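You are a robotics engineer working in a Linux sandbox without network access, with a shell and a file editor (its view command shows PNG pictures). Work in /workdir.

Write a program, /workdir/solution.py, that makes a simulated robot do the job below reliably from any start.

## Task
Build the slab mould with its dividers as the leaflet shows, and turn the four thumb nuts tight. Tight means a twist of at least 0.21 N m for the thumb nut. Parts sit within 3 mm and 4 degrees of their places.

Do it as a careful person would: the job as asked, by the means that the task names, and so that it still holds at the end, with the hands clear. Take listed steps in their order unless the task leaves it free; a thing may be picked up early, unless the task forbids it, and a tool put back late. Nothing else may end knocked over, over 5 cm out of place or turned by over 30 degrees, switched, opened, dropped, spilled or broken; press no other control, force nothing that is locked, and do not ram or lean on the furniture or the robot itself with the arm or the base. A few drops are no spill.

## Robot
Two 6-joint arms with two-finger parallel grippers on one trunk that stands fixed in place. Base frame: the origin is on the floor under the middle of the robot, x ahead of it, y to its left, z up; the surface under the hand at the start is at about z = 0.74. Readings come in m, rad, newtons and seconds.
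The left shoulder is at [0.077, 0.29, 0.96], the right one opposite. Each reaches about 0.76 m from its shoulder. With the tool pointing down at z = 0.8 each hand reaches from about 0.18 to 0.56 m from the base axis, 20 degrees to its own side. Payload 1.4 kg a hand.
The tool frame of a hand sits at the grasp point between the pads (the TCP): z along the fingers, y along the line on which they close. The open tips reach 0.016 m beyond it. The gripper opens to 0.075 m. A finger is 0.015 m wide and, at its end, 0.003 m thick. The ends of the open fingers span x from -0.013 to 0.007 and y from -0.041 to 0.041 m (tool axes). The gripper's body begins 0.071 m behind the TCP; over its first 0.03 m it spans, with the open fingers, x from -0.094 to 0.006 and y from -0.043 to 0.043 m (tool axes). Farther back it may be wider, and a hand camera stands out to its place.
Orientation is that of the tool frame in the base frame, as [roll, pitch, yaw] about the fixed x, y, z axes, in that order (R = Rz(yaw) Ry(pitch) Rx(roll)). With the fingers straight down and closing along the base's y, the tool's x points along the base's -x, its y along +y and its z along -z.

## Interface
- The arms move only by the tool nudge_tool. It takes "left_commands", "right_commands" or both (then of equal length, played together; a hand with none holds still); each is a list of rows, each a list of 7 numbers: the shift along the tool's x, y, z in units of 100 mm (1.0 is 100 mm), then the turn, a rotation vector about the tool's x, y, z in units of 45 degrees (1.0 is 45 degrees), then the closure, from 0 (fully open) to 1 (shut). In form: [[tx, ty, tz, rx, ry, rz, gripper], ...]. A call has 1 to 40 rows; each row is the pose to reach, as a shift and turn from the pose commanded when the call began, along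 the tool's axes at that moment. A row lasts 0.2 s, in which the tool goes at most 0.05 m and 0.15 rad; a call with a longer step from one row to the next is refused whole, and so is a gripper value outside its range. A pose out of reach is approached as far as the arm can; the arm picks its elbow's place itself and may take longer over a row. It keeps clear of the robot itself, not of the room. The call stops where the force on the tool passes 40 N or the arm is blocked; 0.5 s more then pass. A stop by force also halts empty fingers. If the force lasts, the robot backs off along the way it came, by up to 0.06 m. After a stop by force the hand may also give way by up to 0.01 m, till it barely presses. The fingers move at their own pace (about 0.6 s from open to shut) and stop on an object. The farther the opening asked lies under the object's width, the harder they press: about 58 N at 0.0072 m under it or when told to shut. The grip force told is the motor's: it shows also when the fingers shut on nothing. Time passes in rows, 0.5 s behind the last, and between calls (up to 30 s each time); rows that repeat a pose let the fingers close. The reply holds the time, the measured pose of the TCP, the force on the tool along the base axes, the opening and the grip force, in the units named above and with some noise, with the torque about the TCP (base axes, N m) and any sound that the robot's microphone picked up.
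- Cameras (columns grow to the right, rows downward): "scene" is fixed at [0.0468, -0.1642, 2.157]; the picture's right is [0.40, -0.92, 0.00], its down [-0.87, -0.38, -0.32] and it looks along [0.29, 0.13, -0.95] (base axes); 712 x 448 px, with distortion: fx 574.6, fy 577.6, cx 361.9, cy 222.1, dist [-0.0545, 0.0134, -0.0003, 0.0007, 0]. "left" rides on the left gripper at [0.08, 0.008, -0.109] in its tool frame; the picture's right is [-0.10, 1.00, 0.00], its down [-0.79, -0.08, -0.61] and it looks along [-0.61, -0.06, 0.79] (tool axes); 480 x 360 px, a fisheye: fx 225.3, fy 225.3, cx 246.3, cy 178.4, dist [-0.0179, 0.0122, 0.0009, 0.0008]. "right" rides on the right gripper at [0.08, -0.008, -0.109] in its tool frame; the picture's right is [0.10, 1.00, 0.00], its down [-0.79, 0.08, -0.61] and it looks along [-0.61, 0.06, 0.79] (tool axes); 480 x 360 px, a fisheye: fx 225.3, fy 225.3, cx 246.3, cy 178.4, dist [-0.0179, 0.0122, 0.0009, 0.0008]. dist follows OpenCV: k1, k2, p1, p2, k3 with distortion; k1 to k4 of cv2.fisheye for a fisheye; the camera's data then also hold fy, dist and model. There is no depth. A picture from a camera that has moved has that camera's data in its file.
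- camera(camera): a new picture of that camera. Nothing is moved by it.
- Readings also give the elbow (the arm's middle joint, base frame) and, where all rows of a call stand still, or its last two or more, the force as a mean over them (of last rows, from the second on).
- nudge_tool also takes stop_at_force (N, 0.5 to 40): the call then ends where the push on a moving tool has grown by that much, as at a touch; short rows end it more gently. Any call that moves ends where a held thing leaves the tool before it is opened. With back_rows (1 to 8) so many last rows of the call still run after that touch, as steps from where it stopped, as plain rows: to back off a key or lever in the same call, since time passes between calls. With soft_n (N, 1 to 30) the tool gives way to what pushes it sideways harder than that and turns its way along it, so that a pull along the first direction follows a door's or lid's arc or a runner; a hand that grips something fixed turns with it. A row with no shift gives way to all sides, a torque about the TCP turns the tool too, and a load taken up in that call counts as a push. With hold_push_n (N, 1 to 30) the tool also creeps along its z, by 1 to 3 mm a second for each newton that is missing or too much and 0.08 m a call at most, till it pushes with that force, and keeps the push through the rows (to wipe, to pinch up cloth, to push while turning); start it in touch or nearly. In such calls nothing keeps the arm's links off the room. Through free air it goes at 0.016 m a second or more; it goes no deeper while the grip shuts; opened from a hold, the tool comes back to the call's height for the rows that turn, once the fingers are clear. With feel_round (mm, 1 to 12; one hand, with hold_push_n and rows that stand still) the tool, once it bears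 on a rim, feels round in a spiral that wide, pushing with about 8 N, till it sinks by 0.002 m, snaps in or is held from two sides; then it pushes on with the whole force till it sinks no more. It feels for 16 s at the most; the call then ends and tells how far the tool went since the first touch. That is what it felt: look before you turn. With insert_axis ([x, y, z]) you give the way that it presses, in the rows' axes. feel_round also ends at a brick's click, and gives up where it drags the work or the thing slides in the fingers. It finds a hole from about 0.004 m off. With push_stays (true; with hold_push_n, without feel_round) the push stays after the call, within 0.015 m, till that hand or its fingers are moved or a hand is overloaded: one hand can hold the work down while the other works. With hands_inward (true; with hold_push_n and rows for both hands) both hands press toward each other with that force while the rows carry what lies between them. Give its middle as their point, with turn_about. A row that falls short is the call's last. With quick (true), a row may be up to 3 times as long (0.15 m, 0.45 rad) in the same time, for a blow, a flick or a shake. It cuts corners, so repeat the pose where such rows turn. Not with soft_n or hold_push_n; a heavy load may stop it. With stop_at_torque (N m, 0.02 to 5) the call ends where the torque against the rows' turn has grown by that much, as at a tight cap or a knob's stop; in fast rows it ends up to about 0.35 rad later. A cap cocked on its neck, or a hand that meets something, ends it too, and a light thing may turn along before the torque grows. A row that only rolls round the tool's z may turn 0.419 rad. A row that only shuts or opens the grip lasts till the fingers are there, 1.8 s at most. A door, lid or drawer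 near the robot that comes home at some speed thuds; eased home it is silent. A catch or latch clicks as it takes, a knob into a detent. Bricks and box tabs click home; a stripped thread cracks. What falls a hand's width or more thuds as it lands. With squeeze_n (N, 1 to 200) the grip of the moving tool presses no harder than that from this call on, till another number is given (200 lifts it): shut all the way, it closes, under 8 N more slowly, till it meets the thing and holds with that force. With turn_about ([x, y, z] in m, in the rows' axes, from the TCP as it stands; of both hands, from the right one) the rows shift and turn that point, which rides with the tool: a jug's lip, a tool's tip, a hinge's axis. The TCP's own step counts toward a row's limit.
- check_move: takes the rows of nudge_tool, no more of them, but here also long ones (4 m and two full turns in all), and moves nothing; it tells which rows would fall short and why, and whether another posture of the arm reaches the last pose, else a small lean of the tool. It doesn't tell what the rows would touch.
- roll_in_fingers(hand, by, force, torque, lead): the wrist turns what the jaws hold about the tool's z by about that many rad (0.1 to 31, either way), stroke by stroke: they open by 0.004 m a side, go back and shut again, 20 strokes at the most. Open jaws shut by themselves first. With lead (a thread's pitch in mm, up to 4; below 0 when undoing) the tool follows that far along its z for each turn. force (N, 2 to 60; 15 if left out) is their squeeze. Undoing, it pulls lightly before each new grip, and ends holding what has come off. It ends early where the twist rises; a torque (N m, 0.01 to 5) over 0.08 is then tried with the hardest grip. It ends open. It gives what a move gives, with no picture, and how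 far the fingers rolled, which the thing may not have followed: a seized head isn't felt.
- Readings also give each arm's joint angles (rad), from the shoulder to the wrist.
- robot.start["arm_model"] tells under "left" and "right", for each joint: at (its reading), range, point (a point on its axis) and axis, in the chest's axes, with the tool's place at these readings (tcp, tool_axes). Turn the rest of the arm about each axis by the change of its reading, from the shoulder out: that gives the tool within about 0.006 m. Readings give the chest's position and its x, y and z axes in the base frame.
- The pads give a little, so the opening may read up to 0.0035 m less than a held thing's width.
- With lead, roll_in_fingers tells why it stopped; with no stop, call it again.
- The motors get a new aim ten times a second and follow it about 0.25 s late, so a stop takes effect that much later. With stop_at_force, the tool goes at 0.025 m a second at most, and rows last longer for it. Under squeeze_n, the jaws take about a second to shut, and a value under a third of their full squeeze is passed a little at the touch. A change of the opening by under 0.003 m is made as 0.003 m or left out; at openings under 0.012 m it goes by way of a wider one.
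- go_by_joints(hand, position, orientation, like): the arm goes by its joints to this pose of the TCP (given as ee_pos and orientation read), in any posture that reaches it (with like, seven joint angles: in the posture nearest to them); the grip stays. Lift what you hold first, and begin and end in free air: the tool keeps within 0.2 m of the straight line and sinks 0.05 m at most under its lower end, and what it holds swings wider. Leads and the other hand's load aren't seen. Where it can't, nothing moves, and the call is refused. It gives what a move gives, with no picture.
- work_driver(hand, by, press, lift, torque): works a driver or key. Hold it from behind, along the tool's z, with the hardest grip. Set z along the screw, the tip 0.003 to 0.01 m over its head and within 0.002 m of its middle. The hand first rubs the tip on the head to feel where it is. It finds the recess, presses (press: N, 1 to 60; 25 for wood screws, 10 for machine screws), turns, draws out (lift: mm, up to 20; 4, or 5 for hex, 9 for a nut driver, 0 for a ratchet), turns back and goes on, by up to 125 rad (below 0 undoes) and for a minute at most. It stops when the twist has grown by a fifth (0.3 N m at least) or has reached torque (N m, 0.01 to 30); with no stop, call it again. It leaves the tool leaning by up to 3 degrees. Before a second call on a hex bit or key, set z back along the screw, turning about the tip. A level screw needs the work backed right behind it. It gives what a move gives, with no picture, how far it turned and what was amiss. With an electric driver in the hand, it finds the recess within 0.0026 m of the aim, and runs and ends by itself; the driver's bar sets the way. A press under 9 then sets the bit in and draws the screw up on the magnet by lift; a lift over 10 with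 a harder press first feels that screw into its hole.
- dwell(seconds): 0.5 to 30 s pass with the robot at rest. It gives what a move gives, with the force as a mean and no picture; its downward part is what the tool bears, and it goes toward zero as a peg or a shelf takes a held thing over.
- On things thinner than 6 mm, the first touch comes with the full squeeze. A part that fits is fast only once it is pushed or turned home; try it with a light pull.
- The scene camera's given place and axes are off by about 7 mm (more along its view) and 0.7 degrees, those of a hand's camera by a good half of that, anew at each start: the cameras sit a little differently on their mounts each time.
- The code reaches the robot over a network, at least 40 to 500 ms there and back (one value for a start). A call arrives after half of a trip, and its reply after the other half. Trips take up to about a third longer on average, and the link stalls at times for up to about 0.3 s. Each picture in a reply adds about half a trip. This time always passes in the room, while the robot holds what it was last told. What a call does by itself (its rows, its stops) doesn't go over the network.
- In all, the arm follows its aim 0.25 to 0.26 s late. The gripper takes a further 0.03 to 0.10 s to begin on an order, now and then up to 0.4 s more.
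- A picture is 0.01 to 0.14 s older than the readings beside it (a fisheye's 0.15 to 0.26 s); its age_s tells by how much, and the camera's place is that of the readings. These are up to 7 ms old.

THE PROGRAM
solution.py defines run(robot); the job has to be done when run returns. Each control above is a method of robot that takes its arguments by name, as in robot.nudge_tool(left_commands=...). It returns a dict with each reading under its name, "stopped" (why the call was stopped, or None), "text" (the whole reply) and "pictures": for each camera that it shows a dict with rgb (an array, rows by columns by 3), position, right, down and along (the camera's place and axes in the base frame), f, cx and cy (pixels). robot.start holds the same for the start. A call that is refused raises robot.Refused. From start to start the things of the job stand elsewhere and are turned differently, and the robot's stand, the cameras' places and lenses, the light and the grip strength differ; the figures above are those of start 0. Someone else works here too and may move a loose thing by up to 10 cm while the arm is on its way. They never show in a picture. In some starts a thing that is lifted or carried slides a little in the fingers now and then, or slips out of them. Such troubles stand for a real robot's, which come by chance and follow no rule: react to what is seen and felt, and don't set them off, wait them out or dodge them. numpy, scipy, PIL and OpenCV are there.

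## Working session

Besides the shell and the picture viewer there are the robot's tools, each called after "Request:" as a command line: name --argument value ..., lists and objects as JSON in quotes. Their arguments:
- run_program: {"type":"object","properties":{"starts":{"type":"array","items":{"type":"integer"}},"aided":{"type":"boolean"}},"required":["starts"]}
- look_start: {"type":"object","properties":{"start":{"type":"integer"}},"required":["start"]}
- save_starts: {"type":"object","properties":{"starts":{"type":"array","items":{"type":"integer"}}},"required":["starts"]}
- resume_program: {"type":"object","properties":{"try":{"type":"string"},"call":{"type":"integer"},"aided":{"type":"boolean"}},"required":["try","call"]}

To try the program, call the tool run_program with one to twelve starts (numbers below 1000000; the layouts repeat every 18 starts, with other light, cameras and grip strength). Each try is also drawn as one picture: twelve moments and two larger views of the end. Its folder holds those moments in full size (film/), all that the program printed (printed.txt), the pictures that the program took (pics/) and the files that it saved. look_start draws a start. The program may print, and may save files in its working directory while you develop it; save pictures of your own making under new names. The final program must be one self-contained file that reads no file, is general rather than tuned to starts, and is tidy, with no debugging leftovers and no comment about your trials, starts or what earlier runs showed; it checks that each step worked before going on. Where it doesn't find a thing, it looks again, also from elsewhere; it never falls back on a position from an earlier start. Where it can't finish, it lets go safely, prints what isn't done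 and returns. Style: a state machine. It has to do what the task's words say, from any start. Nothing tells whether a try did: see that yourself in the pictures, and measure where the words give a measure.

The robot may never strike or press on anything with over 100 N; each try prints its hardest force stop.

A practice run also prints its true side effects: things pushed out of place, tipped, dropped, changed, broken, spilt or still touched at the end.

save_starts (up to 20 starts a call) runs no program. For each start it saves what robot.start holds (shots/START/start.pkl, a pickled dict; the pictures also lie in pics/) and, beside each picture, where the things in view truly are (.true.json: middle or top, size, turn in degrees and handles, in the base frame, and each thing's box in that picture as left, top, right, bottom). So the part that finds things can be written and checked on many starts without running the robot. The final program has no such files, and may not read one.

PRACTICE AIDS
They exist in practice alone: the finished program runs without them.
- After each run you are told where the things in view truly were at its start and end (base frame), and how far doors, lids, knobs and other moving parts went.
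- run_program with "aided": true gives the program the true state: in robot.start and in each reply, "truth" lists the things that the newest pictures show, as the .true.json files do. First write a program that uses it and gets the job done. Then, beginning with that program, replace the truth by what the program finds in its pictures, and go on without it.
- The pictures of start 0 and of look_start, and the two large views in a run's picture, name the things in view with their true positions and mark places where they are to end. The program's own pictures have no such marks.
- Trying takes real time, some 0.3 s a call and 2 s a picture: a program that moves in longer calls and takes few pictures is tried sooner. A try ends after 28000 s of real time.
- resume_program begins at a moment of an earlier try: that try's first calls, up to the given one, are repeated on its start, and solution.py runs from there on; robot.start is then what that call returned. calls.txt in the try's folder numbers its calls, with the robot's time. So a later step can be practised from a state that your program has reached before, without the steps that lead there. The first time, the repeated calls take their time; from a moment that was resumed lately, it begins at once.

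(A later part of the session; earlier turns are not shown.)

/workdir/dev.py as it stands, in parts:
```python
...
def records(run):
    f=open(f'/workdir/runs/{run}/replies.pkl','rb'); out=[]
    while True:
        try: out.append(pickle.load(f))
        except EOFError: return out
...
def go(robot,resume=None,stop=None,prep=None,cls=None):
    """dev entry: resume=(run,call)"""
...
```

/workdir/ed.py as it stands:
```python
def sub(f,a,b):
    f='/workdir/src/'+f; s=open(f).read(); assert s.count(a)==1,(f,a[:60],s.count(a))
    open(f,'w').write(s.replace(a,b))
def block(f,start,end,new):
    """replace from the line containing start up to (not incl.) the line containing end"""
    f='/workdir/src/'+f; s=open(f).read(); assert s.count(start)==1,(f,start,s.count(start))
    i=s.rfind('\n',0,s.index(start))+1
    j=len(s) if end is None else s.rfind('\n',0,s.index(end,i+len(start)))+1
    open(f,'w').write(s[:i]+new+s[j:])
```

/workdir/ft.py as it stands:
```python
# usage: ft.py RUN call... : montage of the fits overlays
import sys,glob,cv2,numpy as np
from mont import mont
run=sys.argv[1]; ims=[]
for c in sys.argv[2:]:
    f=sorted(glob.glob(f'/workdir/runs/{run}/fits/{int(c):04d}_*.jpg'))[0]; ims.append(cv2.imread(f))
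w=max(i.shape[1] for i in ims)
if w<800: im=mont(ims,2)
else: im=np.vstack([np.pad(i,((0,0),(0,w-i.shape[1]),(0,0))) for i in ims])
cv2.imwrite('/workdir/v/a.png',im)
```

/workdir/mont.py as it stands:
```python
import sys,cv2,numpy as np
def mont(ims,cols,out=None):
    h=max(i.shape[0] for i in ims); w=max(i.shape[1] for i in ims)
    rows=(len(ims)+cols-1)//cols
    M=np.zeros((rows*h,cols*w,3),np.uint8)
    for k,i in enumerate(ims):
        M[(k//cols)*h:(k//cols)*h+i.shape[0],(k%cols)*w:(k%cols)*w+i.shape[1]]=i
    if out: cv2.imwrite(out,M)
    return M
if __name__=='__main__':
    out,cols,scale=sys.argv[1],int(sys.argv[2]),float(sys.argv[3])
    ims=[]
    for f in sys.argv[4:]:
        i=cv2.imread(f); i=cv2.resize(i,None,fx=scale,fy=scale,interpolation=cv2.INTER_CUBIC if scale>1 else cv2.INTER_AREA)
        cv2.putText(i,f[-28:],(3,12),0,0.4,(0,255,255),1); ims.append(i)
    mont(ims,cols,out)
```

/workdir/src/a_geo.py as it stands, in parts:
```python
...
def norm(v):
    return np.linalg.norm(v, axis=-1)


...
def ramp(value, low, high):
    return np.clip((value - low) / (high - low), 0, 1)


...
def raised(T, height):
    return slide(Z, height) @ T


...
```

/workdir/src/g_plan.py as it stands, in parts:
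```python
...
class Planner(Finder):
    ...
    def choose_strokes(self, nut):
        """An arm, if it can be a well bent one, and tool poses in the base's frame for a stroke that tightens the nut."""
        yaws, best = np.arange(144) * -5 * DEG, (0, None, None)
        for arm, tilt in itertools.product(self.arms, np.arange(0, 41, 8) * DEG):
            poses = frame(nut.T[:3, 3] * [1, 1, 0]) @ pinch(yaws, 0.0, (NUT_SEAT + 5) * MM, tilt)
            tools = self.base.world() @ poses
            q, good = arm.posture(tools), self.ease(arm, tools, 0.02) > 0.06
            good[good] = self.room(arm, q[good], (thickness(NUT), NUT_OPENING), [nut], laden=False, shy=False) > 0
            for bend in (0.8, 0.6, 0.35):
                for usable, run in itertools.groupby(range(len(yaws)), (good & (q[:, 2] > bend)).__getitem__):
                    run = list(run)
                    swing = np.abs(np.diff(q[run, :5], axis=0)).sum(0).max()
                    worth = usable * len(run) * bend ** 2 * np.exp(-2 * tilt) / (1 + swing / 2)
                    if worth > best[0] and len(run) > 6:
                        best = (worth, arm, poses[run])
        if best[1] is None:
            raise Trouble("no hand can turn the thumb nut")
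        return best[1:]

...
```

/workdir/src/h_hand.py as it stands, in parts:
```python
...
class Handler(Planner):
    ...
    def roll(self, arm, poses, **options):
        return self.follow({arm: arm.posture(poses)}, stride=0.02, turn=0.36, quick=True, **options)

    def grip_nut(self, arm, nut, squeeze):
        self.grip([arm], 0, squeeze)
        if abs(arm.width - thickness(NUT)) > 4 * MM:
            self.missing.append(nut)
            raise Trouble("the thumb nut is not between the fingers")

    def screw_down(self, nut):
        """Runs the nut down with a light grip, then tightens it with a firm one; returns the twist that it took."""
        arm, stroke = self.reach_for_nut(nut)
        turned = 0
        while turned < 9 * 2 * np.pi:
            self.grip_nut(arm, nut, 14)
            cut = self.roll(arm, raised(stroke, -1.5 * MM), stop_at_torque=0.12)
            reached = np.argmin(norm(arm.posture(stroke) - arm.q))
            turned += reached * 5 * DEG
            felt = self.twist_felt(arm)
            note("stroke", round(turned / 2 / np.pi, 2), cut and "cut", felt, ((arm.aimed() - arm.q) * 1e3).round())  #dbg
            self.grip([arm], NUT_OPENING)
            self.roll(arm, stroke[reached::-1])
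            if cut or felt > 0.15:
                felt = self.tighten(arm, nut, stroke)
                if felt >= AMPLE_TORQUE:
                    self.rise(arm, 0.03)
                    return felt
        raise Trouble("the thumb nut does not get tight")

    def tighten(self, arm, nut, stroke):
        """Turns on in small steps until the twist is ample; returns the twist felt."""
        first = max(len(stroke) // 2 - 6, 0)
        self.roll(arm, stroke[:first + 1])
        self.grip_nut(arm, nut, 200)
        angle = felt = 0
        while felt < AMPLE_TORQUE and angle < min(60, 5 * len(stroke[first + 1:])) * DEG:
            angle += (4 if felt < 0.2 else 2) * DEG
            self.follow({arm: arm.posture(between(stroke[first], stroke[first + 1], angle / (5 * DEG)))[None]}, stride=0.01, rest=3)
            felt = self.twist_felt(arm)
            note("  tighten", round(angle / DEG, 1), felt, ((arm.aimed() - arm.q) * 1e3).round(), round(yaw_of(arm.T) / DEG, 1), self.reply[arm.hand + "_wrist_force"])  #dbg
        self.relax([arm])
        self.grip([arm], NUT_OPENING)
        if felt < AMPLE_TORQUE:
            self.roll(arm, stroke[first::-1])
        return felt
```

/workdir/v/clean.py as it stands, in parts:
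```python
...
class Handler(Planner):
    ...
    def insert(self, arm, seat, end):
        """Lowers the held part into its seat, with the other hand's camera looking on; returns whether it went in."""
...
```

```bash
cd /workdir; python3 - <<'E'
from dev import *
rec=records('029_start149')
for i in list(range(648,666))+list(range(676,683))+list(range(758,790)):
    n,kw,r=rec[i]
    if n=='camera':
        print(i,'cam',kw,[(t['name'][:5],t['centre'],t['yaw'],t['tilt']) for t in r['truth'] if t['name'][:4] in('slab','thum')]); continue
    print(i,len(kw['right_commands']),round(kw['right_commands'][-1][6],2),{k:v for k,v in kw.items() if 'commands' not in k},r['t'],r['right_ee_pos'],r['right_orientation'],r['right_gripper_width'],r['right_gripper_force'],r['right_wrist_force'],r['stopped'])
E
python3 ft.py 029_start149 658 674 691 741
```

```text
648 7 1.0 {'stop_at_force': 9} 1046.2 [0.3714, -0.0268, 0.8421] [-3.105, 0.204, -2.269] 0.0267 57.6 [-0.3, -1.3, 1.1] None
649 1 1.0 {} 1047.0 [0.3719, -0.0281, 0.8398] [-3.105, 0.199, -2.267] 0.0267 56.8 [-1.1, -2.4, 3.7] None
650 1 0.46 {'squeeze_n': 200} 1048.1 [0.3697, -0.03, 0.8365] [-3.103, 0.194, -2.265] 0.0406 0.1 [-1.1, -0.7, -0.3] None
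651 3 0.46 {} 1049.4 [0.3697, -0.03, 0.8454] [-3.103, 0.192, -2.265] 0.0406 0.0 [-0.2, -0.7, -0.4] None
652 cam {'camera': 'left'} [('slab ', [0.446, 0.076, 0.784], -90.0, 0), ('thumb', [0.371, 0.187, 0.821], 67.0, 0), ('thumb', [0.398, -0.132, 0.748], 53.0, 0), ('thumb', [0.372, -0.037, 0.827], 113.0, 0)]
653 cam {'camera': 'right'} [('slab ', [0.446, 0.076, 0.784], -90.0, 0), ('thumb', [0.371, 0.187, 0.821], 67.0, 0), ('thumb', [0.398, -0.132, 0.748], 53.0, 0), ('thumb', [0.372, -0.037, 0.827], 113.0, 0)]
654 4 0.25 {} 1053.3 [0.3689, -0.0309, 0.8657] [-3.105, 0.19, -2.265] 0.0556 0.0 [0.5, -0.1, -0.9] None
655 22 0.25 {} 1058.6 [0.3686, -0.0312, 0.858] [-3.132, -0.042, -0.347] 0.0556 0.0 [0.1, -1.4, -0.4] None
656 cam {'camera': 'right'} [('slab ', [0.446, 0.076, 0.784], -90.0, 0), ('thumb', [0.371, 0.187, 0.821], 67.0, 0), ('thumb', [0.398, -0.132, 0.748], 53.0, 0), ('thumb', [0.372, -0.037, 0.827], 113.0, 0)]
657 2 0.25 {'stop_at_force': 16} 1060.6 [0.3708, -0.0278, 0.8528] [-3.119, -0.049, -0.344] 0.0556 0.1 [0.7, 0.4, 0.4] None
658 cam {'camera': 'right'} [('slab ', [0.446, 0.076, 0.784], -90.0, 0), ('thumb', [0.371, 0.187, 0.821], 67.0, 0), ('thumb', [0.398, -0.132, 0.748], 53.0, 0), ('thumb', [0.372, -0.037, 0.827], 113.0, 0)]
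659 3 0.25 {'stop_at_force': 16} 1063.0 [0.3714, -0.0264, 0.8386] [-3.115, -0.049, -0.342] 0.0556 0.0 [-0.3, 0.6, 0.3] None
660 1 1.0 {'squeeze_n': 14} 1066.0 [0.3711, -0.0271, 0.8371] [-3.119, -0.05, -0.344] 0.0267 15.6 [-1.4, -1.0, -0.4] None
661 20 1.0 {'quick': True, 'stop_at_torque': 0.12} 1070.6 [0.3716, -0.0294, 0.8309] [3.093, 0.011, 1.845] 0.0267 15.7 [0.2, -1.0, 7.2] None
662 1 0.25 {'squeeze_n': 200} 1071.7 [0.3701, -0.0317, 0.8291] [3.096, 0.019, 1.839] 0.0556 0.1 [0.5, -0.8, 0.0] None
663 20 0.25 {'quick': True} 1076.4 [0.3878, 0.0031, 0.8395] [-2.981, -0.075, -0.318] 0.0549 0.0 [2.3, 8.7, 1.4] None
664 1 1.0 {'squeeze_n': 14} 1079.9 [0.3748, -0.0218, 0.8346] [-3.089, -0.059, -0.335] 0.0 43.7 [-0.3, 2.0, 1.1] None
665 2 1.0 {} 1081.0 [0.3761, -0.0206, 0.8338] [-3.081, -0.064, -0.332] 0.0 43.8 [-2.3, 2.4, 12.2] None
676 1 0.25 {'stop_at_force': 16} 1107.1 [0.3672, -0.0368, 0.8368] [-3.122, -0.052, -0.331] 0.0561 0.1 [-0.3, 0.4, -0.7] None
677 1 1.0 {'squeeze_n': 14} 1110.0 [0.3669, -0.0366, 0.8373] [-3.122, -0.054, -0.33] 0.0271 15.4 [-0.8, -1.1, 0.2] None
678 20 1.0 {'quick': True, 'stop_at_torque': 0.12} 1115.1 [0.3679, -0.0394, 0.8302] [3.095, 0.016, 1.868] 0.0267 12.6 [0.8, 0.9, 6.2] None
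679 1 0.25 {'squeeze_n': 200} 1116.2 [0.3672, -0.041, 0.8291] [3.094, 0.021, 1.862] 0.0556 0.0 [0.4, 0.1, 0.0] None
680 19 0.25 {'quick': True} 1120.7 [0.3838, -0.0059, 0.8388] [-2.984, -0.07, -0.302] 0.055 0.0 [2.1, 7.0, -0.5] None
681 1 1.0 {'squeeze_n': 14} 1124.3 [0.3706, -0.0307, 0.8346] [-3.096, -0.056, -0.318] 0.0 38.2 [0.5, 2.0, -0.5] None
682 2 1.0 {} 1125.3 [0.3714, -0.0296, 0.8338] [-3.087, -0.06, -0.314] 0.0 39.0 [-1.2, 1.6, 11.2] None
758 3 0.25 {'stop_at_force': 16} 1324.6 [0.354, -0.0724, 0.8399] [-3.126, -0.047, -0.431] 0.0563 0.1 [-0.9, -0.3, -0.1] None
759 1 0.25 {'stop_at_force': 16} 1325.5 [0.3525, -0.0739, 0.8358] [-3.121, -0.051, -0.431] 0.0563 0.1 [0.9, 0.9, -0.2] None
760 1 1.0 {'squeeze_n': 14} 1328.3 [0.3515, -0.0745, 0.837] [-3.131, -0.051, -0.431] 0.0267 15.1 [0.7, -0.6, 1.5] None
761 18 1.0 {'quick': True, 'stop_at_torque': 0.12} 1332.4 [0.3521, -0.0767, 0.8307] [3.124, 0.04, 2.458] 0.0267 15.4 [-1.5, -0.4, 0.0] stopped in row 15 (right hand): the torque grew by the amount asked; the commanded pose is now the measured one
762 1 0.25 {'squeeze_n': 200} 1333.5 [0.3512, -0.0773, 0.8309] [3.131, 0.04, 2.463] 0.0556 0.0 [-1.1, 0.0, 0.3] None
763 15 0.25 {'quick': True} 1337.2 [0.3525, -0.0742, 0.8367] [-3.126, -0.051, -0.431] 0.0556 0.1 [0.5, 1.0, -0.6] None
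764 9 0.25 {'quick': True} 1339.7 [0.3525, -0.0739, 0.8351] [-3.089, 0.014, -1.991] 0.0556 0.1 [0.5, 0.3, -0.2] None
765 1 1.0 {'squeeze_n': 200} 1341.0 [0.3526, -0.0741, 0.8348] [-3.089, 0.012, -1.995] 0.0267 57.5 [-2.2, -1.1, -0.1] None
766 4 1.0 {} 1342.5 [0.3527, -0.0743, 0.8348] [-3.089, 0.019, -2.054] 0.0267 56.5 [0.0, 1.1, -0.3] None
767 4 1.0 {} 1343.9 [0.3527, -0.0744, 0.8347] [-3.089, 0.019, -2.127] 0.0267 56.6 [-1.5, -1.3, 0.1] None
768 4 1.0 {} 1345.4 [0.3527, -0.0744, 0.8346] [-3.091, 0.023, -2.196] 0.0267 56.4 [-1.8, -2.3, -0.3] None
769 4 1.0 {} 1346.9 [0.3532, -0.0743, 0.8344] [-3.093, 0.024, -2.267] 0.0267 57.5 [-1.9, -1.4, 0.2] None
770 4 1.0 {} 1348.4 [0.3533, -0.0744, 0.8342] [-3.095, 0.028, -2.337] 0.0267 56.9 [0.0, -1.8, 0.2] None
771 4 1.0 {} 1349.9 [0.3533, -0.0743, 0.834] [-3.098, 0.031, -2.403] 0.0267 56.8 [0.3, 0.1, 1.2] None
772 4 1.0 {} 1351.4 [0.3532, -0.0743, 0.8337] [-3.099, 0.032, -2.473] 0.0267 56.9 [-1.3, -2.7, 0.4] None
773 4 1.0 {} 1352.9 [0.3537, -0.0752, 0.8337] [-3.103, 0.035, -2.547] 0.0267 56.8 [0.2, -0.5, 0.3] None
774 4 1.0 {} 1354.4 [0.3534, -0.0749, 0.8336] [-3.104, 0.035, -2.611] 0.0267 56.8 [-2.0, -1.9, 0.3] None
775 4 1.0 {} 1355.9 [0.3537, -0.0751, 0.8335] [-3.107, 0.039, -2.683] 0.0267 56.8 [0.2, -0.3, 0.5] None
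776 4 1.0 {} 1357.4 [0.354, -0.0756, 0.8333] [-3.11, 0.04, -2.752] 0.0267 57.1 [-0.3, -0.2, 0.0] None
777 4 1.0 {} 1358.9 [0.3537, -0.0753, 0.8334] [-3.113, 0.047, -2.822] 0.0267 56.8 [1.8, 0.4, -0.7] None
778 4 1.0 {} 1360.4 [0.3537, -0.0756, 0.8333] [-3.114, 0.044, -2.885] 0.0267 57.5 [-1.4, -2.9, -0.1] None
779 4 1.0 {} 1361.9 [0.3542, -0.0757, 0.8333] [-3.119, 0.047, -2.962] 0.0267 57.6 [1.1, 0.8, 0.1] None
780 4 1.0 {} 1363.3 [0.3542, -0.0757, 0.8331] [-3.12, 0.045, -3.027] 0.0267 57.3 [-0.2, -1.4, 0.0] None
781 1 1.0 {} 1364.3 [0.3536, -0.0752, 0.8331] [-3.119, 0.04, -3.018] 0.0267 57.2 [1.4, -1.5, -0.2] None
782 1 0.25 {'squeeze_n': 200} 1365.4 [0.3532, -0.0762, 0.8327] [-3.119, 0.042, -3.019] 0.0556 0.1 [1.1, 0.1, 1.3] None
783 12 0.25 {'quick': True} 1368.5 [0.3525, -0.0745, 0.8363] [-3.129, -0.048, -0.433] 0.0556 0.1 [-0.3, 0.2, -0.6] None
784 1 1.0 {'squeeze_n': 14} 1371.2 [0.3518, -0.0752, 0.8374] [-3.133, -0.051, -0.428] 0.0271 15.5 [-1.5, -2.2, -0.5] None
785 18 1.0 {'quick': True, 'stop_at_torque': 0.12} 1375.5 [0.3526, -0.0768, 0.8327] [3.105, 0.024, 1.768] 0.0271 14.6 [0.1, -1.1, 2.9] None
786 1 0.25 {'squeeze_n': 200} 1376.6 [0.3531, -0.077, 0.8326] [3.105, 0.025, 1.764] 0.0561 0.1 [-0.7, -0.9, -0.6] None
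787 18 0.25 {'quick': True} 1380.9 [0.3524, -0.0744, 0.837] [-3.129, -0.051, -0.431] 0.0561 0.1 [0.3, 0.8, -0.2] None
788 1 1.0 {'squeeze_n': 14} 1384.0 [0.3524, -0.0756, 0.8378] [-3.133, -0.051, -0.428] 0.0268 14.4 [-0.6, -0.8, 0.0] None
789 18 1.0 {'quick': True, 'stop_at_torque': 0.12} 1386.1 [0.3513, -0.0744, 0.8358] [-3.096, -0.016, -1.438] 0.0267 12.8 [-1.2, 0.8, 2.3] stopped in row 6 (right hand): the torque grew by the amount asked; the commanded pose is now the measured one
```

View /workdir/v/a.png

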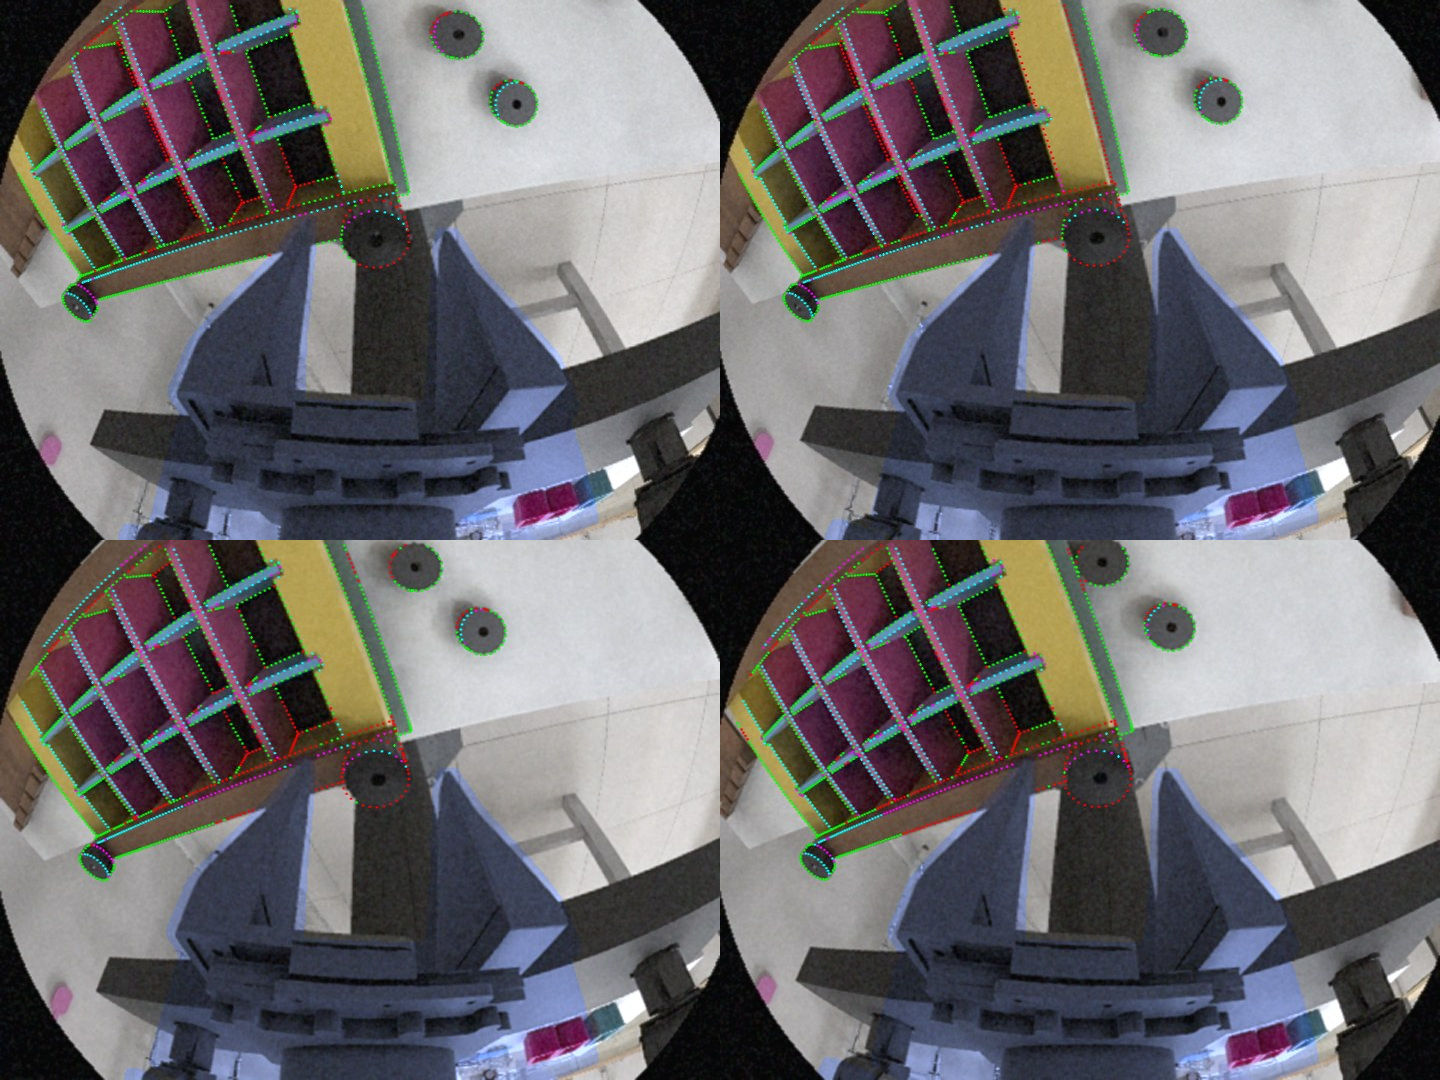

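```bash
cd /workdir; cat > t57.py <<'E'
from dev import *
for d in sorted(glob.glob('runs/02[5679]*')):
    run=d[5:]; rec=records(run); rows=[]
    for i,(n,kw,r) in enumerate(rec):
        if kw.get('stop_at_torque') and not r['stopped']:
            h='left' if 'left_commands' in kw else 'right'
            z=lambda j:rec[j][2][h+'_ee_pos'][2]*1e3
            p=lambda j:np.array(rec[j][2][h+'_ee_pos'])*1e3
            if rec[i+2][0]!='nudge_tool': continue
            rows.append((h[0],p(i)[0],p(i)[1],z(i)-z(i-1),z(i+1)-z(i),r[h+'_wrist_force'][2],norm((p(i+2)-p(i-1))[:2]),z(i+2)-z(i-1)))
    groups={}
    for r in rows: groups.setdefault((r[0],round(r[1]/70),round(r[2]/70)),[]).append(r[3:])
    print(run,' | '.join(f"{k[0]} n{len(v)} dz{np.mean(v,0)[0]:.1f} op{np.mean(v,0)[1]:.1f} F{np.mean(v,0)[2]:.1f} back{np.max(v,0)[3]:.0f}" for k,v in groups.items()))
E
python3 t57.py
```

```text
025_start130 r n9 dz1.3 op-0.2 F3.5 back4 | l n9 dz-2.1 op-0.1 F3.3 back2 | r n9 dz0.2 op-0.3 F1.3 back3 | l n18 dz-0.6 op-0.3 F0.8 back2
025_start131 r n9 dz-4.9 op-0.2 F1.9 back1 | r n27 dz1.0 op-0.1 F0.8 back2 | l n9 dz-0.9 op-0.6 F0.4 back2 | l n9 dz-3.4 op-0.2 F0.8 back3
025_start132 r n9 dz0.5 op-0.3 F2.7 back2 | l n9 dz2.7 op-0.2 F1.3 back2 | r n9 dz-0.3 op-0.3 F1.4 back2 | l n8 dz0.9 op-0.2 F1.6 back3
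025_start136 r n9 dz0.5 op0.1 F3.5 back2 | r n9 dz-0.1 op-0.1 F3.3 back2 | l n8 dz-1.4 op-0.2 F2.1 back2 | l n8 dz-0.9 op-0.7 F2.0 back1
026_start133 r n9 dz-2.4 op-0.2 F3.3 back2 | r n9 dz-1.3 op0.1 F1.2 back2 | l n9 dz-3.2 op-0.3 F3.4 back2 | l n9 dz-1.7 op-0.5 F1.8 back3
026_start134 r n9 dz-2.5 op-0.5 F2.8 back1 | r n4 dz-0.4 op-0.2 F0.9 back1 | r n15 dz-0.4 op-0.8 F1.3 back2 | l n9 dz-2.1 op-0.6 F2.0 back1 | l n19 dz0.4 op-0.2 F0.0 back2
026_start135 r n9 dz-3.9 op-0.1 F1.5 back3 | r n6 dz-4.0 op-0.5 F-0.0 back4 | r n2 dz-3.9 op-0.1 F-0.8 back3 | l n9 dz-0.8 op-0.5 F1.6 back2 | l n9 dz-0.3 op-0.4 F1.2 back1
026_start137 l n9 dz2.5 op-0.1 F2.7 back3 | r n9 dz1.4 op-0.1 F3.4 back3 | l n9 dz2.3 op-0.4 F3.0 back2 | r n8 dz0.4 op0.0 F2.0 back1
027_start138 r n9 dz-0.4 op-0.5 F4.4 back3 | r n9 dz-0.5 op-0.2 F1.8 back3 | l n8 dz-0.2 op-0.3 F2.1 back4 | l n21 dz-0.8 op-0.3 F0.8 back3
027_start139 r n9 dz1.3 op-0.2 F3.8 back2 | l n9 dz2.0 op-0.2 F2.3 back3 | l n9 dz0.5 op-0.4 F1.1 back2 | r n8 dz0.2 op-0.1 F0.7 back3
027_start142 r n9 dz-1.0 op-0.1 F1.6 back2 | r n9 dz-1.0 op-0.1 F1.8 back3 | r n9 dz-1.2 op-0.0 F3.6 back7 | r n9 dz-0.7 op-0.5 F1.9 back1
027_start143 r n9 dz-1.2 op0.1 F1.6 back1 | r n17 dz-0.5 op-0.2 F0.7 back3 | l n9 dz-2.5 op0.1 F3.2 back4 | l n20 dz-0.2 op-0.3 F0.4 back2
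029_start149 l n9 dz-3.1 op-0.3 F2.8 back1 | r n1 dz-6.2 op-1.8 F7.2 back35 | r n6 dz-6.2 op-2.2 F7.1 back38 | l n8 dz-2.0 op-0.3 F2.2 back5 | r n16 dz-0.3 op-0.4 F1.1 back6
029_start159 r n9 dz-2.3 op-0.2 F2.9 back3 | r n23 dz-0.5 op-0.7 F1.4 back2 | l n9 dz1.9 op-0.4 F1.7 back2 | l n27 dz-2.5 op-0.1 F0.4 back2
029_start160 r n9 dz-0.9 op-0.4 F2.4 back2 | r n9 dz-0.9 op-0.5 F1.7 back2 | r n9 dz-1.1 op-0.1 F4.0 back8 | r n9 dz-0.8 op-0.1 F1.3 back2
029_start161 r n9 dz-1.2 op-0.1 F2.8 back1 | r n9 dz-0.8 op0.0 F1.3 back2 | l n9 dz-2.0 op-0.5 F1.4 back1 | l n19 dz-0.1 op-0.5 F0.3 back2
```

```bash
cd /workdir; python3 - <<'E'
from ed import *
sub('g_plan.py','(NUT_SEAT + 5) * MM, tilt)','(NUT_SEAT + 6.5) * MM, tilt)')
sub('h_hand.py','''    def grip_nut(self''','''    def roll_back(self, arm, stroke, reached):
        """Turns the open hand back to the start of the stroke, well clear of the bar on its way."""
        self.roll(arm, raised(stroke[reached::-1], 0.007 * ramp(np.arange(reached, -1, -1), 0, 16)))

    def grip_nut(self''')
sub('h_hand.py','self.roll(arm, stroke[reached::-1])','self.roll_back(arm, stroke, reached)')
sub('h_hand.py','self.roll(arm, stroke[first::-1])','self.roll_back(arm, stroke, first)')
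E
for r in 029_start160 029_start149 029_start161 029_start159; do n=$(grep -n "TROUBLE" runs/$r/log.txt | head -1 | cut -d: -f1); echo "--- $r"; sed -n "$((n-14)),$((n+60))p" runs/$r/log.txt | grep -v "locate\|candidate\|  miss" | cut -c1-170; done
```

```text
--- 029_start160
[179] checked side wall True [-0.1  0.7  0.   0.2 -0.1 -0.1]
[179] == choose t 374.5
[179] == plan t 374.5
[179] == pick t 374.5
[179] grasp side wall [ 0.536 -0.402  0.746] right cost 1.4 along -2 tilt 15 lean 0 to [ 0.471 -0.158  0.756] True
[181] fit 1.7 rack:0.29/112 long :0.67/150
[181]   poor [('rack', 0.71)]
[181] fit 2.5 long :0.76/96
[183] fit 1.5 rack:0.32/108 long :0.78/87 thumb:0.75/10
[183]   poor [('rack', 0.81)]
[183] fit 1.3 side :0.80/129 long :0.78/87 thumb:0.75/10
[185] gripped [7.4]
[186] nudge_tool t: 392.4 | left_ee_pos: [0.2405, -0.0244, 0.9204] | left_orientation: [-2.677, -0.009, -2.539] | left_wrist_force: [0.0, 0.1, 0.2] | left_ft_torque: [-0.
[186] TROUBLE pick the side wall has slipped out of the right hand 
[186] == recover t 392.4
[190] == choose t 403.6
[190] == find t 403.6
[190] viewpoint left 1.73 [-0.89  1.26  0.72 -0.15 -0.31  1.74]
[192] fit 2.1 base:0.50/48 rack:0.28/130 long :0.73/140 thumb:0.42/9 thumb:0.17/2
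[192]   poor [('rack', 0.2)]
[192] fit 2.0 base:0.50/48 long :0.76/140 thumb:0.50/9 thumb:0.17/2
[193] viewpoint right 3.25 [-0.43  0.21  1.82  0.57  0.45 -0.82]
[195] fit 1.7 rack:0.34/88 long :0.29/31
[195]   poor [('rack', 0.84), ('long divider', 0.67)]
[195] fit 1.7 side :0.80/49
[197] == choose t 427.8
[197] == plan t 427.8
[197] == pick t 427.8
[197] grasp side wall [ 0.538 -0.405  0.746] right cost 1.5 along -10 tilt 15 lean 0 to [ 0.469 -0.155  0.756] True
[199] fit 1.5 rack:0.32/109 long :0.74/100
[199]   poor [('rack', 0.66)]
[199] fit 1.5 long :0.73/100
[201] fit 1.1 rack:0.26/104 long :0.73/95 clamp:0.67/8
[201]   poor [('rack', 0.76)]
[201] fit 1.0 long :0.73/95 clamp:0.67/8
[203] gripped [7.4]
[205] fit 2.1 rack:0.40/115 side :0.98/64
[205] == carry t 444.6
[205] == fit t 444.6
[206] viewpoint left 2.01 [-0.98  0.14  1.72  0.51  0.37 -1.35]
[209] fit 2.2 base:0.67/233 side :0.93/214 rack:0.67/96 short:0.43/56 short:0.79/48 short:0.75/85
[213] fit 2.1 base:0.54/213 side :0.99/200 rack:0.70/96 short:0.50/56 short:0.77/48 short:0.76/85
[220] pushed [ 1.2  0.4 -1.1  0.1  0.6  0. ] [1.3 4.6 0.3] [-1.6, -1.9, -0.8]
[223] fit 2.5 base:0.62/206 side :0.91/188 rack:0.67/97 short:0.45/56 short:0.71/48 short:0.71/85
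[223] slotted [ 0.6  1.1 -1.3  0.1  0.2 -0.6] [2.  4.7 2.2] [1.5, -0.2, -0.5]
[225] lowered 0.3 [-0.5  1.5  0.3  0.4  0.1 -0.4] [ 1.6  1.3 -2. ] [0.4, -1.0, 1.6]
[228] == check t 485.7
[230] fit 2.7 base:0.52/128 rack:0.71/95 short:0.46/56 short:0.77/48 short:0.75/91
[230] checked side wall True [-0.1  0.5  0.1 -0.2  0.1 -0.3]
[230] == choose t 485.7
[230] == plan t 485.7
--- 029_start149
[137]   poor [('short divider', 1.0)]
[137] fit 2.1 rack:0.71/34
[139] fit 1.1 base:0.64/28 rack:0.68/34 short:0.25/28
[139]   poor [('short divider', 1.0)]
[139] fit 1.1 base:0.64/28 rack:0.68/34
[141] gripped [22.6]
[143] fit 2.5 rack:0.71/35 short:0.61/44 short:0.79/43 end w:0.89/84 clamp:0.51/119
[143] == carry t 240.1
[143] == fit t 240.1
[145] viewpoint right 1.46 [-0.08  0.13  1.41  1.58 -0.05 -0.09]
[147] fit 2.2 rack:0.77/53 side :0.80/89 long :0.52/29 short:0.78/18 end w:0.92/186
[148] nudge_tool t: 252.1 | left_ee_pos: [0.4376, -0.0372, 0.8786] | left_orientation: [-3.059, 0.417, -3.035] | left_wrist_force: [1.2, -1.8, -0.3] | left_ft_torque: [-0
[148] TROUBLE fit the end wall has slipped out of the left hand 
[148] == recover t 252.1
[152] == choose t 259.2
[152] == find t 259.2
[152] viewpoint left 2.06 [-0.82  0.72  0.99  1.38 -0.13  0.71]
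[154] fit 2.1 
[155] viewpoint right 3.08 [ 0.39  0.75  0.94  1.3   0.41 -0.99]
[157] fit 2.4 rack:0.44/45
[159] == choose t 277.2
[159] == plan t 277.2
[159] == pick t 277.2
[159] grasp side wall [ 0.534 -0.188  0.746] right cost 1.7 along 11 tilt 20 lean 0 to [0.369 0.077 0.756] True
[161] fit 2.1 rack:0.72/61
[163] fit 3.4 rack:0.46/59 long :0.77/87
[166] gripped [7.3]
[168] fit 3.0 rack:0.74/61 side :0.93/61
[168] == carry t 295.8
[168] == fit t 295.8
[169] viewpoint left 1.9 [-0.65 -0.3   1.71  1.63  0.27 -1.58]
[172] fit 2.1 side :0.96/161 clamp:0.48/56
[176] fit 3.4 side :0.94/170 rack:0.50/6
[183] pushed [-1.4  1.7  0.2  0.3  1.1  0.4] [-0.1 -9.3  4.9] [-0.3, 2.7, -1.5]
[186] fit 4.5 side :0.92/156 rack:0.17/4 short:0.33/12 short:0.68/22
[186]   poor [('short divider', 0.9)]
[186] fit 4.5 side :0.92/156 rack:0.17/4 short:0.73/22
[186] slotted [-3.1 -1.   8.2 -0.2  1.7  0.6] [  0.4 -11.5  -0.3] [-1.2, -1.6, 4.6]
[189] viewpoint left 2.75 [-0.65 -0.3   1.71  1.63  0.27 -1.58]
[191] fit 2.9 side :0.95/159 clamp:0.49/55
[195] fit 2.9 side :0.92/158 rack:0.50/6
[202] pushed [ 0.3 -0.9  0.  -0.2 -0.9 -0.2] [ 6.5 12.1  7.2] [-1.9, -4.5, -0.8]
[205] fit 1.4 side :0.91/152 rack:0.08/2
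--- 029_start161
[152] fit 2.2 
[152] == choose t 242.0
[152] == plan t 242.0
[152] == pick t 242.0
[152] grasp end wall [ 0.441 -0.054  0.757] right cost 0.9 along -1 tilt 5 lean 0 to [ 0.447 -0.151  0.756] True
[155] fit 1.5 rack:0.17/4 short:0.72/18 short:0.67/8 short:0.58/7 thumb:0.69/32 thumb:0.38/16
[155]   poor [('thumb nut', 0.69)]
[155] fit 1.5 rack:0.17/4 short:0.72/18 short:0.67/8 short:0.58/7 thumb:0.66/32
[157] fit 1.2 rack:0.00/2 short:0.67/8 short:0.58/7 thumb:0.71/31 thumb:0.33/12
[157]   poor [('thumb nut', 0.62)]
[157] fit 1.2 rack:0.00/2 short:0.67/8 short:0.58/7 thumb:0.68/31
[159] gripped [22.6]
[160] nudge_tool t: 258.8 | left_ee_pos: [0.3235, 0.324, 0.9878] | left_orientation: [-3.129, 0.003, -3.122] | left_wrist_force: [0.1, -0.2, -0.8] | left_ft_torque: [-0.0
[160] TROUBLE pick the end wall has slipped out of the right hand 
[160] == recover t 258.8
[164] == choose t 267.6
[164] == find t 267.6
[164] viewpoint left 2.04 [-0.26  1.1   0.71  1.01 -0.85 -1.78]
[166] fit 2.3 base:0.78/222 rack:0.76/42 short:0.17/5
[167] viewpoint right 2.81 [ 0.36  0.39  1.59  0.98  0.6  -0.45]
[169] fit 1.1 thumb:0.50/16
[171] == choose t 284.5
[171] == plan t 284.5
[171] == pick t 284.5
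[171] grasp end wall [ 0.441 -0.052  0.756] right cost 0.9 along -1 tilt 5 lean 0 to [ 0.447 -0.151  0.756] True
[173] fit 1.5 rack:0.25/5 short:0.65/20 short:0.67/8 short:0.67/8 thumb:0.74/31 thumb:0.47/15
[175] fit 2.0 rack:0.00/2 short:0.75/12 short:0.67/8 short:0.58/7 thumb:0.73/30 thumb:0.33/12
[175]   poor [('thumb nut', 0.6)]
[175] fit 2.0 rack:0.00/2 short:0.75/12 short:0.67/8 short:0.58/7 thumb:0.73/30
[177] gripped [22.6]
[179] fit 2.3 rack:0.00/7 short:0.69/67 short:0.75/9 short:0.67/8 end w:0.94/65 thumb:0.33/6
[179] == carry t 304.5
[179] == fit t 304.5
[180] viewpoint left 1.31 [-0.41  0.44  1.34  0.58 -0.87  1.73]
[183] fit 3.3 rack:0.73/101 short:0.78/23 end w:0.90/165 clamp:0.00/1
[187] fit 2.6 rack:0.73/97 short:0.70/46 end w:0.89/171 clamp:0.08/1
[191] threaded 1.7 [-0.3  0.6  1.7  0.1  0.1 -0. ] [-0.   0.  -0.9] [-0.3, -0.1, -1.1]
[193] lowered -0.0 [ 0.1  0.1 -0.   0.1  0.2 -0.1] [ 0.  -0.2 -2. ] [2.4, 0.2, 2.9]
[196] == check t 333.5
[198] fit 1.6 base:0.76/332 rack:0.76/89 short:0.77/26 short:0.67/11 short:0.75/11 clamp:0.17/3
[198] checked end wall True [ 0.5 -0.1 -0.1 -0.1 -0.  -0.1]
[198] == choose t 333.5
[198] == plan t 333.5
[198] == pick t 333.5
[198] grasp side wall [ 0.508 -0.359  0.746] right cost 1.5 along -1 tilt 10 lean 0 to [ 0.37  -0.044  0.756] True
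[200] fit 1.4 rack:0.47/91 thumb:0.70/20
[202] fit 1.6 rack:0.46/80 long :0.73/114
[204] gripped [7.2]
[206] fit 1.5 rack:0.60/98 side :0.83/58
[206] == carry t 345.2
[206] == fit t 345.2
--- 029_start159
[169]   poor [('rack', 0.8)]
[169] fit 1.1 long :0.70/171 thumb:0.75/32
[171] fit 1.0 rack:0.30/80 long :0.65/111
[171]   poor [('rack', 0.72)]
[171] fit 0.9 long :0.65/111 thumb:0.79/33
[174] gripped [7.2]
[176] fit 2.4 rack:0.38/100 side :1.00/41 long :0.71/173 thumb:0.76/25
[176]   poor [('rack', 0.67)]
[176] fit 2.3 side :1.00/41 long :0.71/173 thumb:0.76/25
[176] == carry t 337.7
[176] == fit t 337.7
[177] nudge_tool t: 345.0 | left_ee_pos: [0.5028, -0.016, 1.0411] | left_orientation: [1.718, 0.071, 0.204] | left_wrist_force: [0.3, 0.1, -0.3] | left_ft_torque: [0.03, 
[177] TROUBLE fit the arms are in each other's way 
[177] == recover t 345.0
[179] == choose t 353.3
[179] == carry t 353.3
[179] == fit t 353.3
[180] viewpoint left 1.85 [-0.69 -0.17  1.69  1.19  0.12 -0.95]
[183] fit 1.6 side :0.99/157 short:0.75/10 clamp:0.67/79
[187] fit 1.7 side :0.94/147 short:0.75/9
[193] pushed [ 1.   0.7  0.3  0.1  0.6 -0.1] [ 1.8  4.6 -0.1] [1.6, -0.6, 0.4]
[196] fit 1.9 side :0.91/141 short:0.75/9
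[196] slotted [-1.1  0.7 -0.9 -0.   0.6 -0.2] [2.3 5.4 1.1] [0.6, -0.4, -0.7]
[198] lowered 0.0 [-1.3  0.7  0.   0.1  0.2 -0.2] [ 0.8  1.1 -2.7] [-0.8, -0.1, 4.0]
[201] == check t 385.2
[203] fit 2.1 short:0.00/9
[203] checked side wall True [-0.   0.4  2.   0.1  0.3 -0. ]
[203] == choose t 385.2
[203] == plan t 385.2
[203] == pick t 385.2
[203] grasp side wall [ 0.515 -0.4    0.746] right cost 2.9 along -2 tilt 15 lean 0 to [ 0.54  -0.08   0.756] True
[205] fit 2.2 rack:0.56/101 long :0.66/145 clamp:0.68/146
[207] fit 1.7 rack:0.56/96 long :0.61/143 clamp:0.58/160
[209] gripped [7.2]
[211] fit 1.8 rack:0.54/102 side :1.00/48 long :0.63/176
[211] == carry t 399.4
[211] == fit t 399.4
[212] viewpoint left 1.55 [-0.25  0.72  1.15  1.08 -0.56 -1.02]
[215] fit 3.2 base:0.63/223 side :0.99/161 thumb:0.57/23 rack:0.80/98
[219] fit 2.9 base:0.57/222 side :0.77/212 side :0.96/142 thumb:0.75/12 rack:0.79/98
[226] pushed [ 1.8  0.4 -2.1 -0.   0.4  0.2] [1.6 2.2 3.1] [2.3, -0.1, -0.6]
[229] fit 2.7 base:0.39/155 side :0.98/126
[229]   poor [('base', 0.84)]
[229] fit 2.6 side :0.98/126
[229] slotted [ 1.4  0.9 -1.   0.2  0.5 -0.3] [2.  2.1 4. ] [-2.3, -1.6, -1.4]
[231] lowered -0.7 [-0.2  0.2 -0.7  0.5  0.2 -0.1] [ 0.  -0.1 -1.7] [-0.3, -0.6, 0.3]
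[234] == check t 440.1
[236] fit 3.5 base:0.52/149 rack:0.79/99 thumb:0.00/2
[236] checked side wall True [-0.   0.9  0.5  0.   0.1 -0. ]
[236] == choose t 440.1
[236] == plan t 440.1
[236] == pick t 440.1
[236] grasp long divider [ 0.56  -0.389  0.746] right cost 2.2 along -11 tilt 20 lean 0 to [ 0.442 -0.08   0.756] True
[238] fit 1.5 rack:0.44/147
[240] fit 1.3 rack:0.54/125 long :0.77/90
```

```bash
cd /workdir; cat > solution.py <<'E'
import sys
sys.path.insert(0,'/workdir')
from dev import *
def run(robot):
    if robot.start['t']>900:
        go(robot,resume=('029_start149',653),stop=lambda j:len(j.twists)>=2)
    else:
        go(robot,resume=('029_start160',205),prep=lambda j:setattr(j,'state','give_up'))
E
ls runs/029_start149/state/0653.pkl runs/029_start160/state/0205.pkl
```

```text
runs/029_start149/state/0653.pkl
runs/029_start160/state/0205.pkl
```

Request:
resume_program --try "runs/029_start160" --call 205 --aided true

```text
start 160: the program ran to its end; ended at 472 s after 9 calls; force stops 0; side effects: none; picture: runs/030_start160/film.png
truly, at the start (base frame, m): slab mould base middle [0.508, -0.114, 0.784], turned -90.0 degrees; grooved end wall middle [0.541, 0.129, 0.762], turned -105.0 degrees; side wall middle [0.49, -0.405, 0.768], turned -78.0 degrees; long divider middle [0.578, -0.386, 0.768], turned -78.0 degrees; clamp bar middle [0.639, -0.115, 0.746], turned -89.0 degrees; grooved end wall middle [0.641, 0.153, 0.762], turned -101.0 degrees; side wall middle [0.534, -0.396, 0.768], turned -78.0 degrees; long divider middle [0.622, -0.377, 0.768], turned -78.0 degrees; clamp bar middle [0.678, -0.1, 0.746], turned -90.0 degrees; short divider middle [0.387, 0.192, 0.768], turned 4.0 degrees; short divider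 middle [0.389, 0.153, 0.768], turned 4.0 degrees; short divider middle [0.392, 0.113, 0.768], turned 4.0 degrees; short divider middle [0.394, 0.073, 0.768], turned 4.0 degrees; thumb nut middle [0.371, -0.193, 0.748], turned 92.0 degrees; thumb nut middle [0.336, -0.322, 0.748], turned 73.0 degrees; thumb nut middle [0.36, -0.267, 0.748], turned 8.0 degrees
truly, at the end (base frame, m): slab mould base middle [0.4, -0.156, 0.784], turned -90.0 degrees; grooved end wall middle [0.4, -0.046, 0.778], turned 0.0 degrees; side wall middle [0.326, -0.156, 0.778], turned 90.0 degrees; long divider middle [0.578, -0.378, 0.768], turned -61.0 degrees; clamp bar middle [0.639, -0.115, 0.746], turned -89.0 degrees; grooved end wall middle [0.399, -0.266, 0.778], turned -180.0 degrees; side wall middle [0.559, -0.096, 0.762], turned 81.0 degrees; long divider middle [0.619, -0.359, 0.768], turned -61.0 degrees; clamp bar middle [0.678, -0.1, 0.746], turned -90.0 degrees; short divider middle [0.387, 0.192, 0.768], turned 4.0 degrees; short divider middle [0.389, 0.153, 0.768], turned 4.0 degrees; short divider middle [0.392, 0.113, 0.768], turned 4.0 degrees; short divider middle [0.394, 0.073, 0.768], turned 4.0 degrees; thumb nut middle [0.421, -0.366, 0.748], turned 43.0 degrees; thumb nut middle [0.336, -0.322, 0.748], turned 73.0 degrees; thumb nut middle [0.385, -0.333, 0.748], turned 89.0 degrees
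Not done: 1 x side wall not fitted, 2 x long divider not fitted, 4 x short divider not fitted, 2 x clamp bar not fitted, 4 x thumb nut not fitted, 4 x thumb nut not tight
```

Request:
resume_program --try "runs/029_start149" --call 653 --aided true

```text
start 149: the program ran to its end; ended at 1250 s after 83 calls; force stops 0; side effects: none; picture: runs/031_start149/film.png
truly, at the start (base frame, m): slab mould base middle [0.543, 0.105, 0.784], turned -84.0 degrees; grooved end wall middle [0.599, 0.352, 0.762], turned -106.0 degrees; side wall middle [0.506, -0.181, 0.768], turned -92.0 degrees; long divider middle [0.596, -0.183, 0.768], turned -92.0 degrees; clamp bar middle [0.689, 0.061, 0.746], turned -93.0 degrees; grooved end wall middle [0.716, 0.345, 0.762], turned -89.0 degrees; side wall middle [0.551, -0.182, 0.768], turned -92.0 degrees; long divider middle [0.641, -0.185, 0.768], turned -92.0 degrees; clamp bar middle [0.728, 0.1, 0.746], turned -90.0 degrees; short divider middle [0.45, 0.411, 0.768], turned 14.0 degrees; short divider middle [0.459, 0.372, 0.768], turned 14.0 degrees; short divider middle [0.469, 0.333, 0.768], turned 14.0 degrees; short divider middle [0.479, 0.294, 0.768], turned 14.0 degrees; thumb nut middle [0.374, 0.117, 0.748], turned 157.0 degrees; thumb nut middle [0.398, -0.132, 0.748], turned 53.0 degrees; thumb nut middle [0.384, -0.074, 0.748], turned -57.0 degrees
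truly, at the end (base frame, m): slab mould base middle [0.445, 0.076, 0.784], turned -90.0 degrees; grooved end wall middle [0.445, 0.186, 0.778], turned 0.0 degrees; side wall middle [0.519, 0.077, 0.778], turned -90.0 degrees; long divider middle [0.42, 0.076, 0.778], turned -90.0 degrees; clamp bar middle [0.519, 0.076, 0.807], turned -90.0 degrees; grooved end wall middle [0.445, -0.034, 0.778], turned -180.0 degrees; side wall middle [0.37, 0.077, 0.778], turned -90.0 degrees; long divider middle [0.468, 0.076, 0.778], turned -90.0 degrees; clamp bar middle [0.372, 0.075, 0.807], turned -90.0 degrees; short divider middle [0.445, 0.136, 0.779], turned 0.0 degrees; short divider middle [0.444, 0.096, 0.779], turned 0.0 degrees; short divider middle [0.444, 0.056, 0.779], turned 0.0 degrees; short divider middle [0.444, 0.016, 0.778], turned 0.0 degrees; thumb nut middle [0.371, 0.188, 0.821], turned 67.0 degrees; thumb nut middle [0.398, -0.132, 0.748], turned 53.0 degrees; thumb nut middle [0.372, -0.036, 0.821], turned 73.0 degrees
```

```bash
cd /workdir; grep "stroke\|TROUBLE" runs/031_start149/log.txt | cut -c1-150; grep tighten runs/031_start149/log.txt | tail -4; python3 - <<'E'
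from dev import *
rec=records('031_start149')
for i in range(6,24):
    n,kw,r=rec[i]
    if n!='camera': print(i,len(kw['right_commands']),round(kw['right_commands'][-1][6],2),r['right_ee_pos'],r['right_gripper_width'],r['right_wrist_force'],r['stopped'])
E
```

```text
[661] stroke 0.65 None 0.06 [ 2. -0. -7. 12. -2. 14.]
[665] stroke 0.93 cut -0.07 [0. 0. 0. 0. 0. 0.]
[689] stroke 1.58 None 0.02 [ 1. -2.  3.  2.  0. 23.]
[693] stroke 2.24 None 0.0 [ 0.  1. -2.  4. -1. 10.]
[697] stroke 2.89 None 0.02 [ 1.  4. -7. 11.  1. 14.]
[701] stroke 3.54 None 0.0 [ 1.  3. -5.  7.  2. 16.]
[705] stroke 4.19 None 0.03 [-0.  4. -6.  8.  2. 14.]
[709] stroke 4.85 None 0.01 [ 1. -3.  5. -3.  3. 20.]
[713] stroke 5.5 None 0.01 [ 1.  0. -5. 11. -0. 18.]
[717] stroke 5.88 cut -0.08 [0. 0. 0. 0. 0. 0.]
[730]   tighten 26.0 0.34 [-4. -2.  4. -1.  3. 59.] -132.7 [0.4, 0.1, -0.6]
[731]   tighten 28.0 0.37 [-3. -2.  5. -2.  1. 61.] -134.6 [1.0, 0.1, 0.1]
[732]   tighten 30.0 0.4 [-4. -2.  5. -2.  3. 65.] -136.3 [2.0, 0.5, 1.6]
[733]   tighten 32.0 0.47 [-2.  3. -4.  7. -0. 62.] -138.6 [0.4, 1.1, 1.5]
6 3 0.25 [0.3704, -0.0264, 0.8395] 0.0556 [-1.1, -0.7, 0.0] None
7 1 1.0 [0.3705, -0.0274, 0.839] 0.0267 [-1.4, -1.2, 0.8] None
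8 20 1.0 [0.3714, -0.0298, 0.8329] 0.0267 [1.8, -0.9, 7.9] None
9 1 0.25 [0.3701, -0.0314, 0.8307] 0.0556 [0.1, -0.3, 0.6] None
10 21 0.25 [0.374, -0.0285, 0.8354] 0.0556 [1.8, 1.2, -0.6] None
11 1 1.0 [0.3714, -0.0286, 0.8351] 0.0268 [1.5, 1.8, 3.0] None
12 20 1.0 [0.3706, -0.0303, 0.8319] 0.0268 [0.7, 1.0, 1.5] stopped in row 11 (right hand): the torque grew by the amount asked; the commanded pose is now the measured one
13 1 0.25 [0.3704, -0.0291, 0.8315] 0.0558 [0.3, 1.4, 0.2] None
14 11 0.25 [0.3697, -0.0278, 0.8371] 0.0558 [0.9, 1.7, -0.5] None
15 10 0.25 [0.3708, -0.0264, 0.8376] 0.0558 [-1.3, -1.5, 0.2] None
16 1 1.0 [0.3714, -0.0267, 0.837] 0.0268 [-2.2, -1.3, 0.2] None
17 4 1.0 [0.3719, -0.0273, 0.8367] 0.0268 [-1.3, -0.3, 0.5] None
18 4 1.0 [0.3719, -0.027, 0.8365] 0.0268 [1.6, 0.6, 1.8] None
19 4 1.0 [0.3716, -0.0269, 0.8363] 0.0268 [-2.1, -2.4, -0.7] None
20 4 1.0 [0.372, -0.0272, 0.8362] 0.0268 [-0.6, -0.6, 0.5] None
21 4 1.0 [0.372, -0.0271, 0.8362] 0.0267 [1.3, 0.9, -0.3] None
22 4 1.0 [0.3723, -0.0274, 0.8361] 0.0267 [0.4, 1.6, 0.5] None
23 4 1.0 [0.3723, -0.0275, 0.8359] 0.0267 [1.4, 1.2, -0.4] None
```

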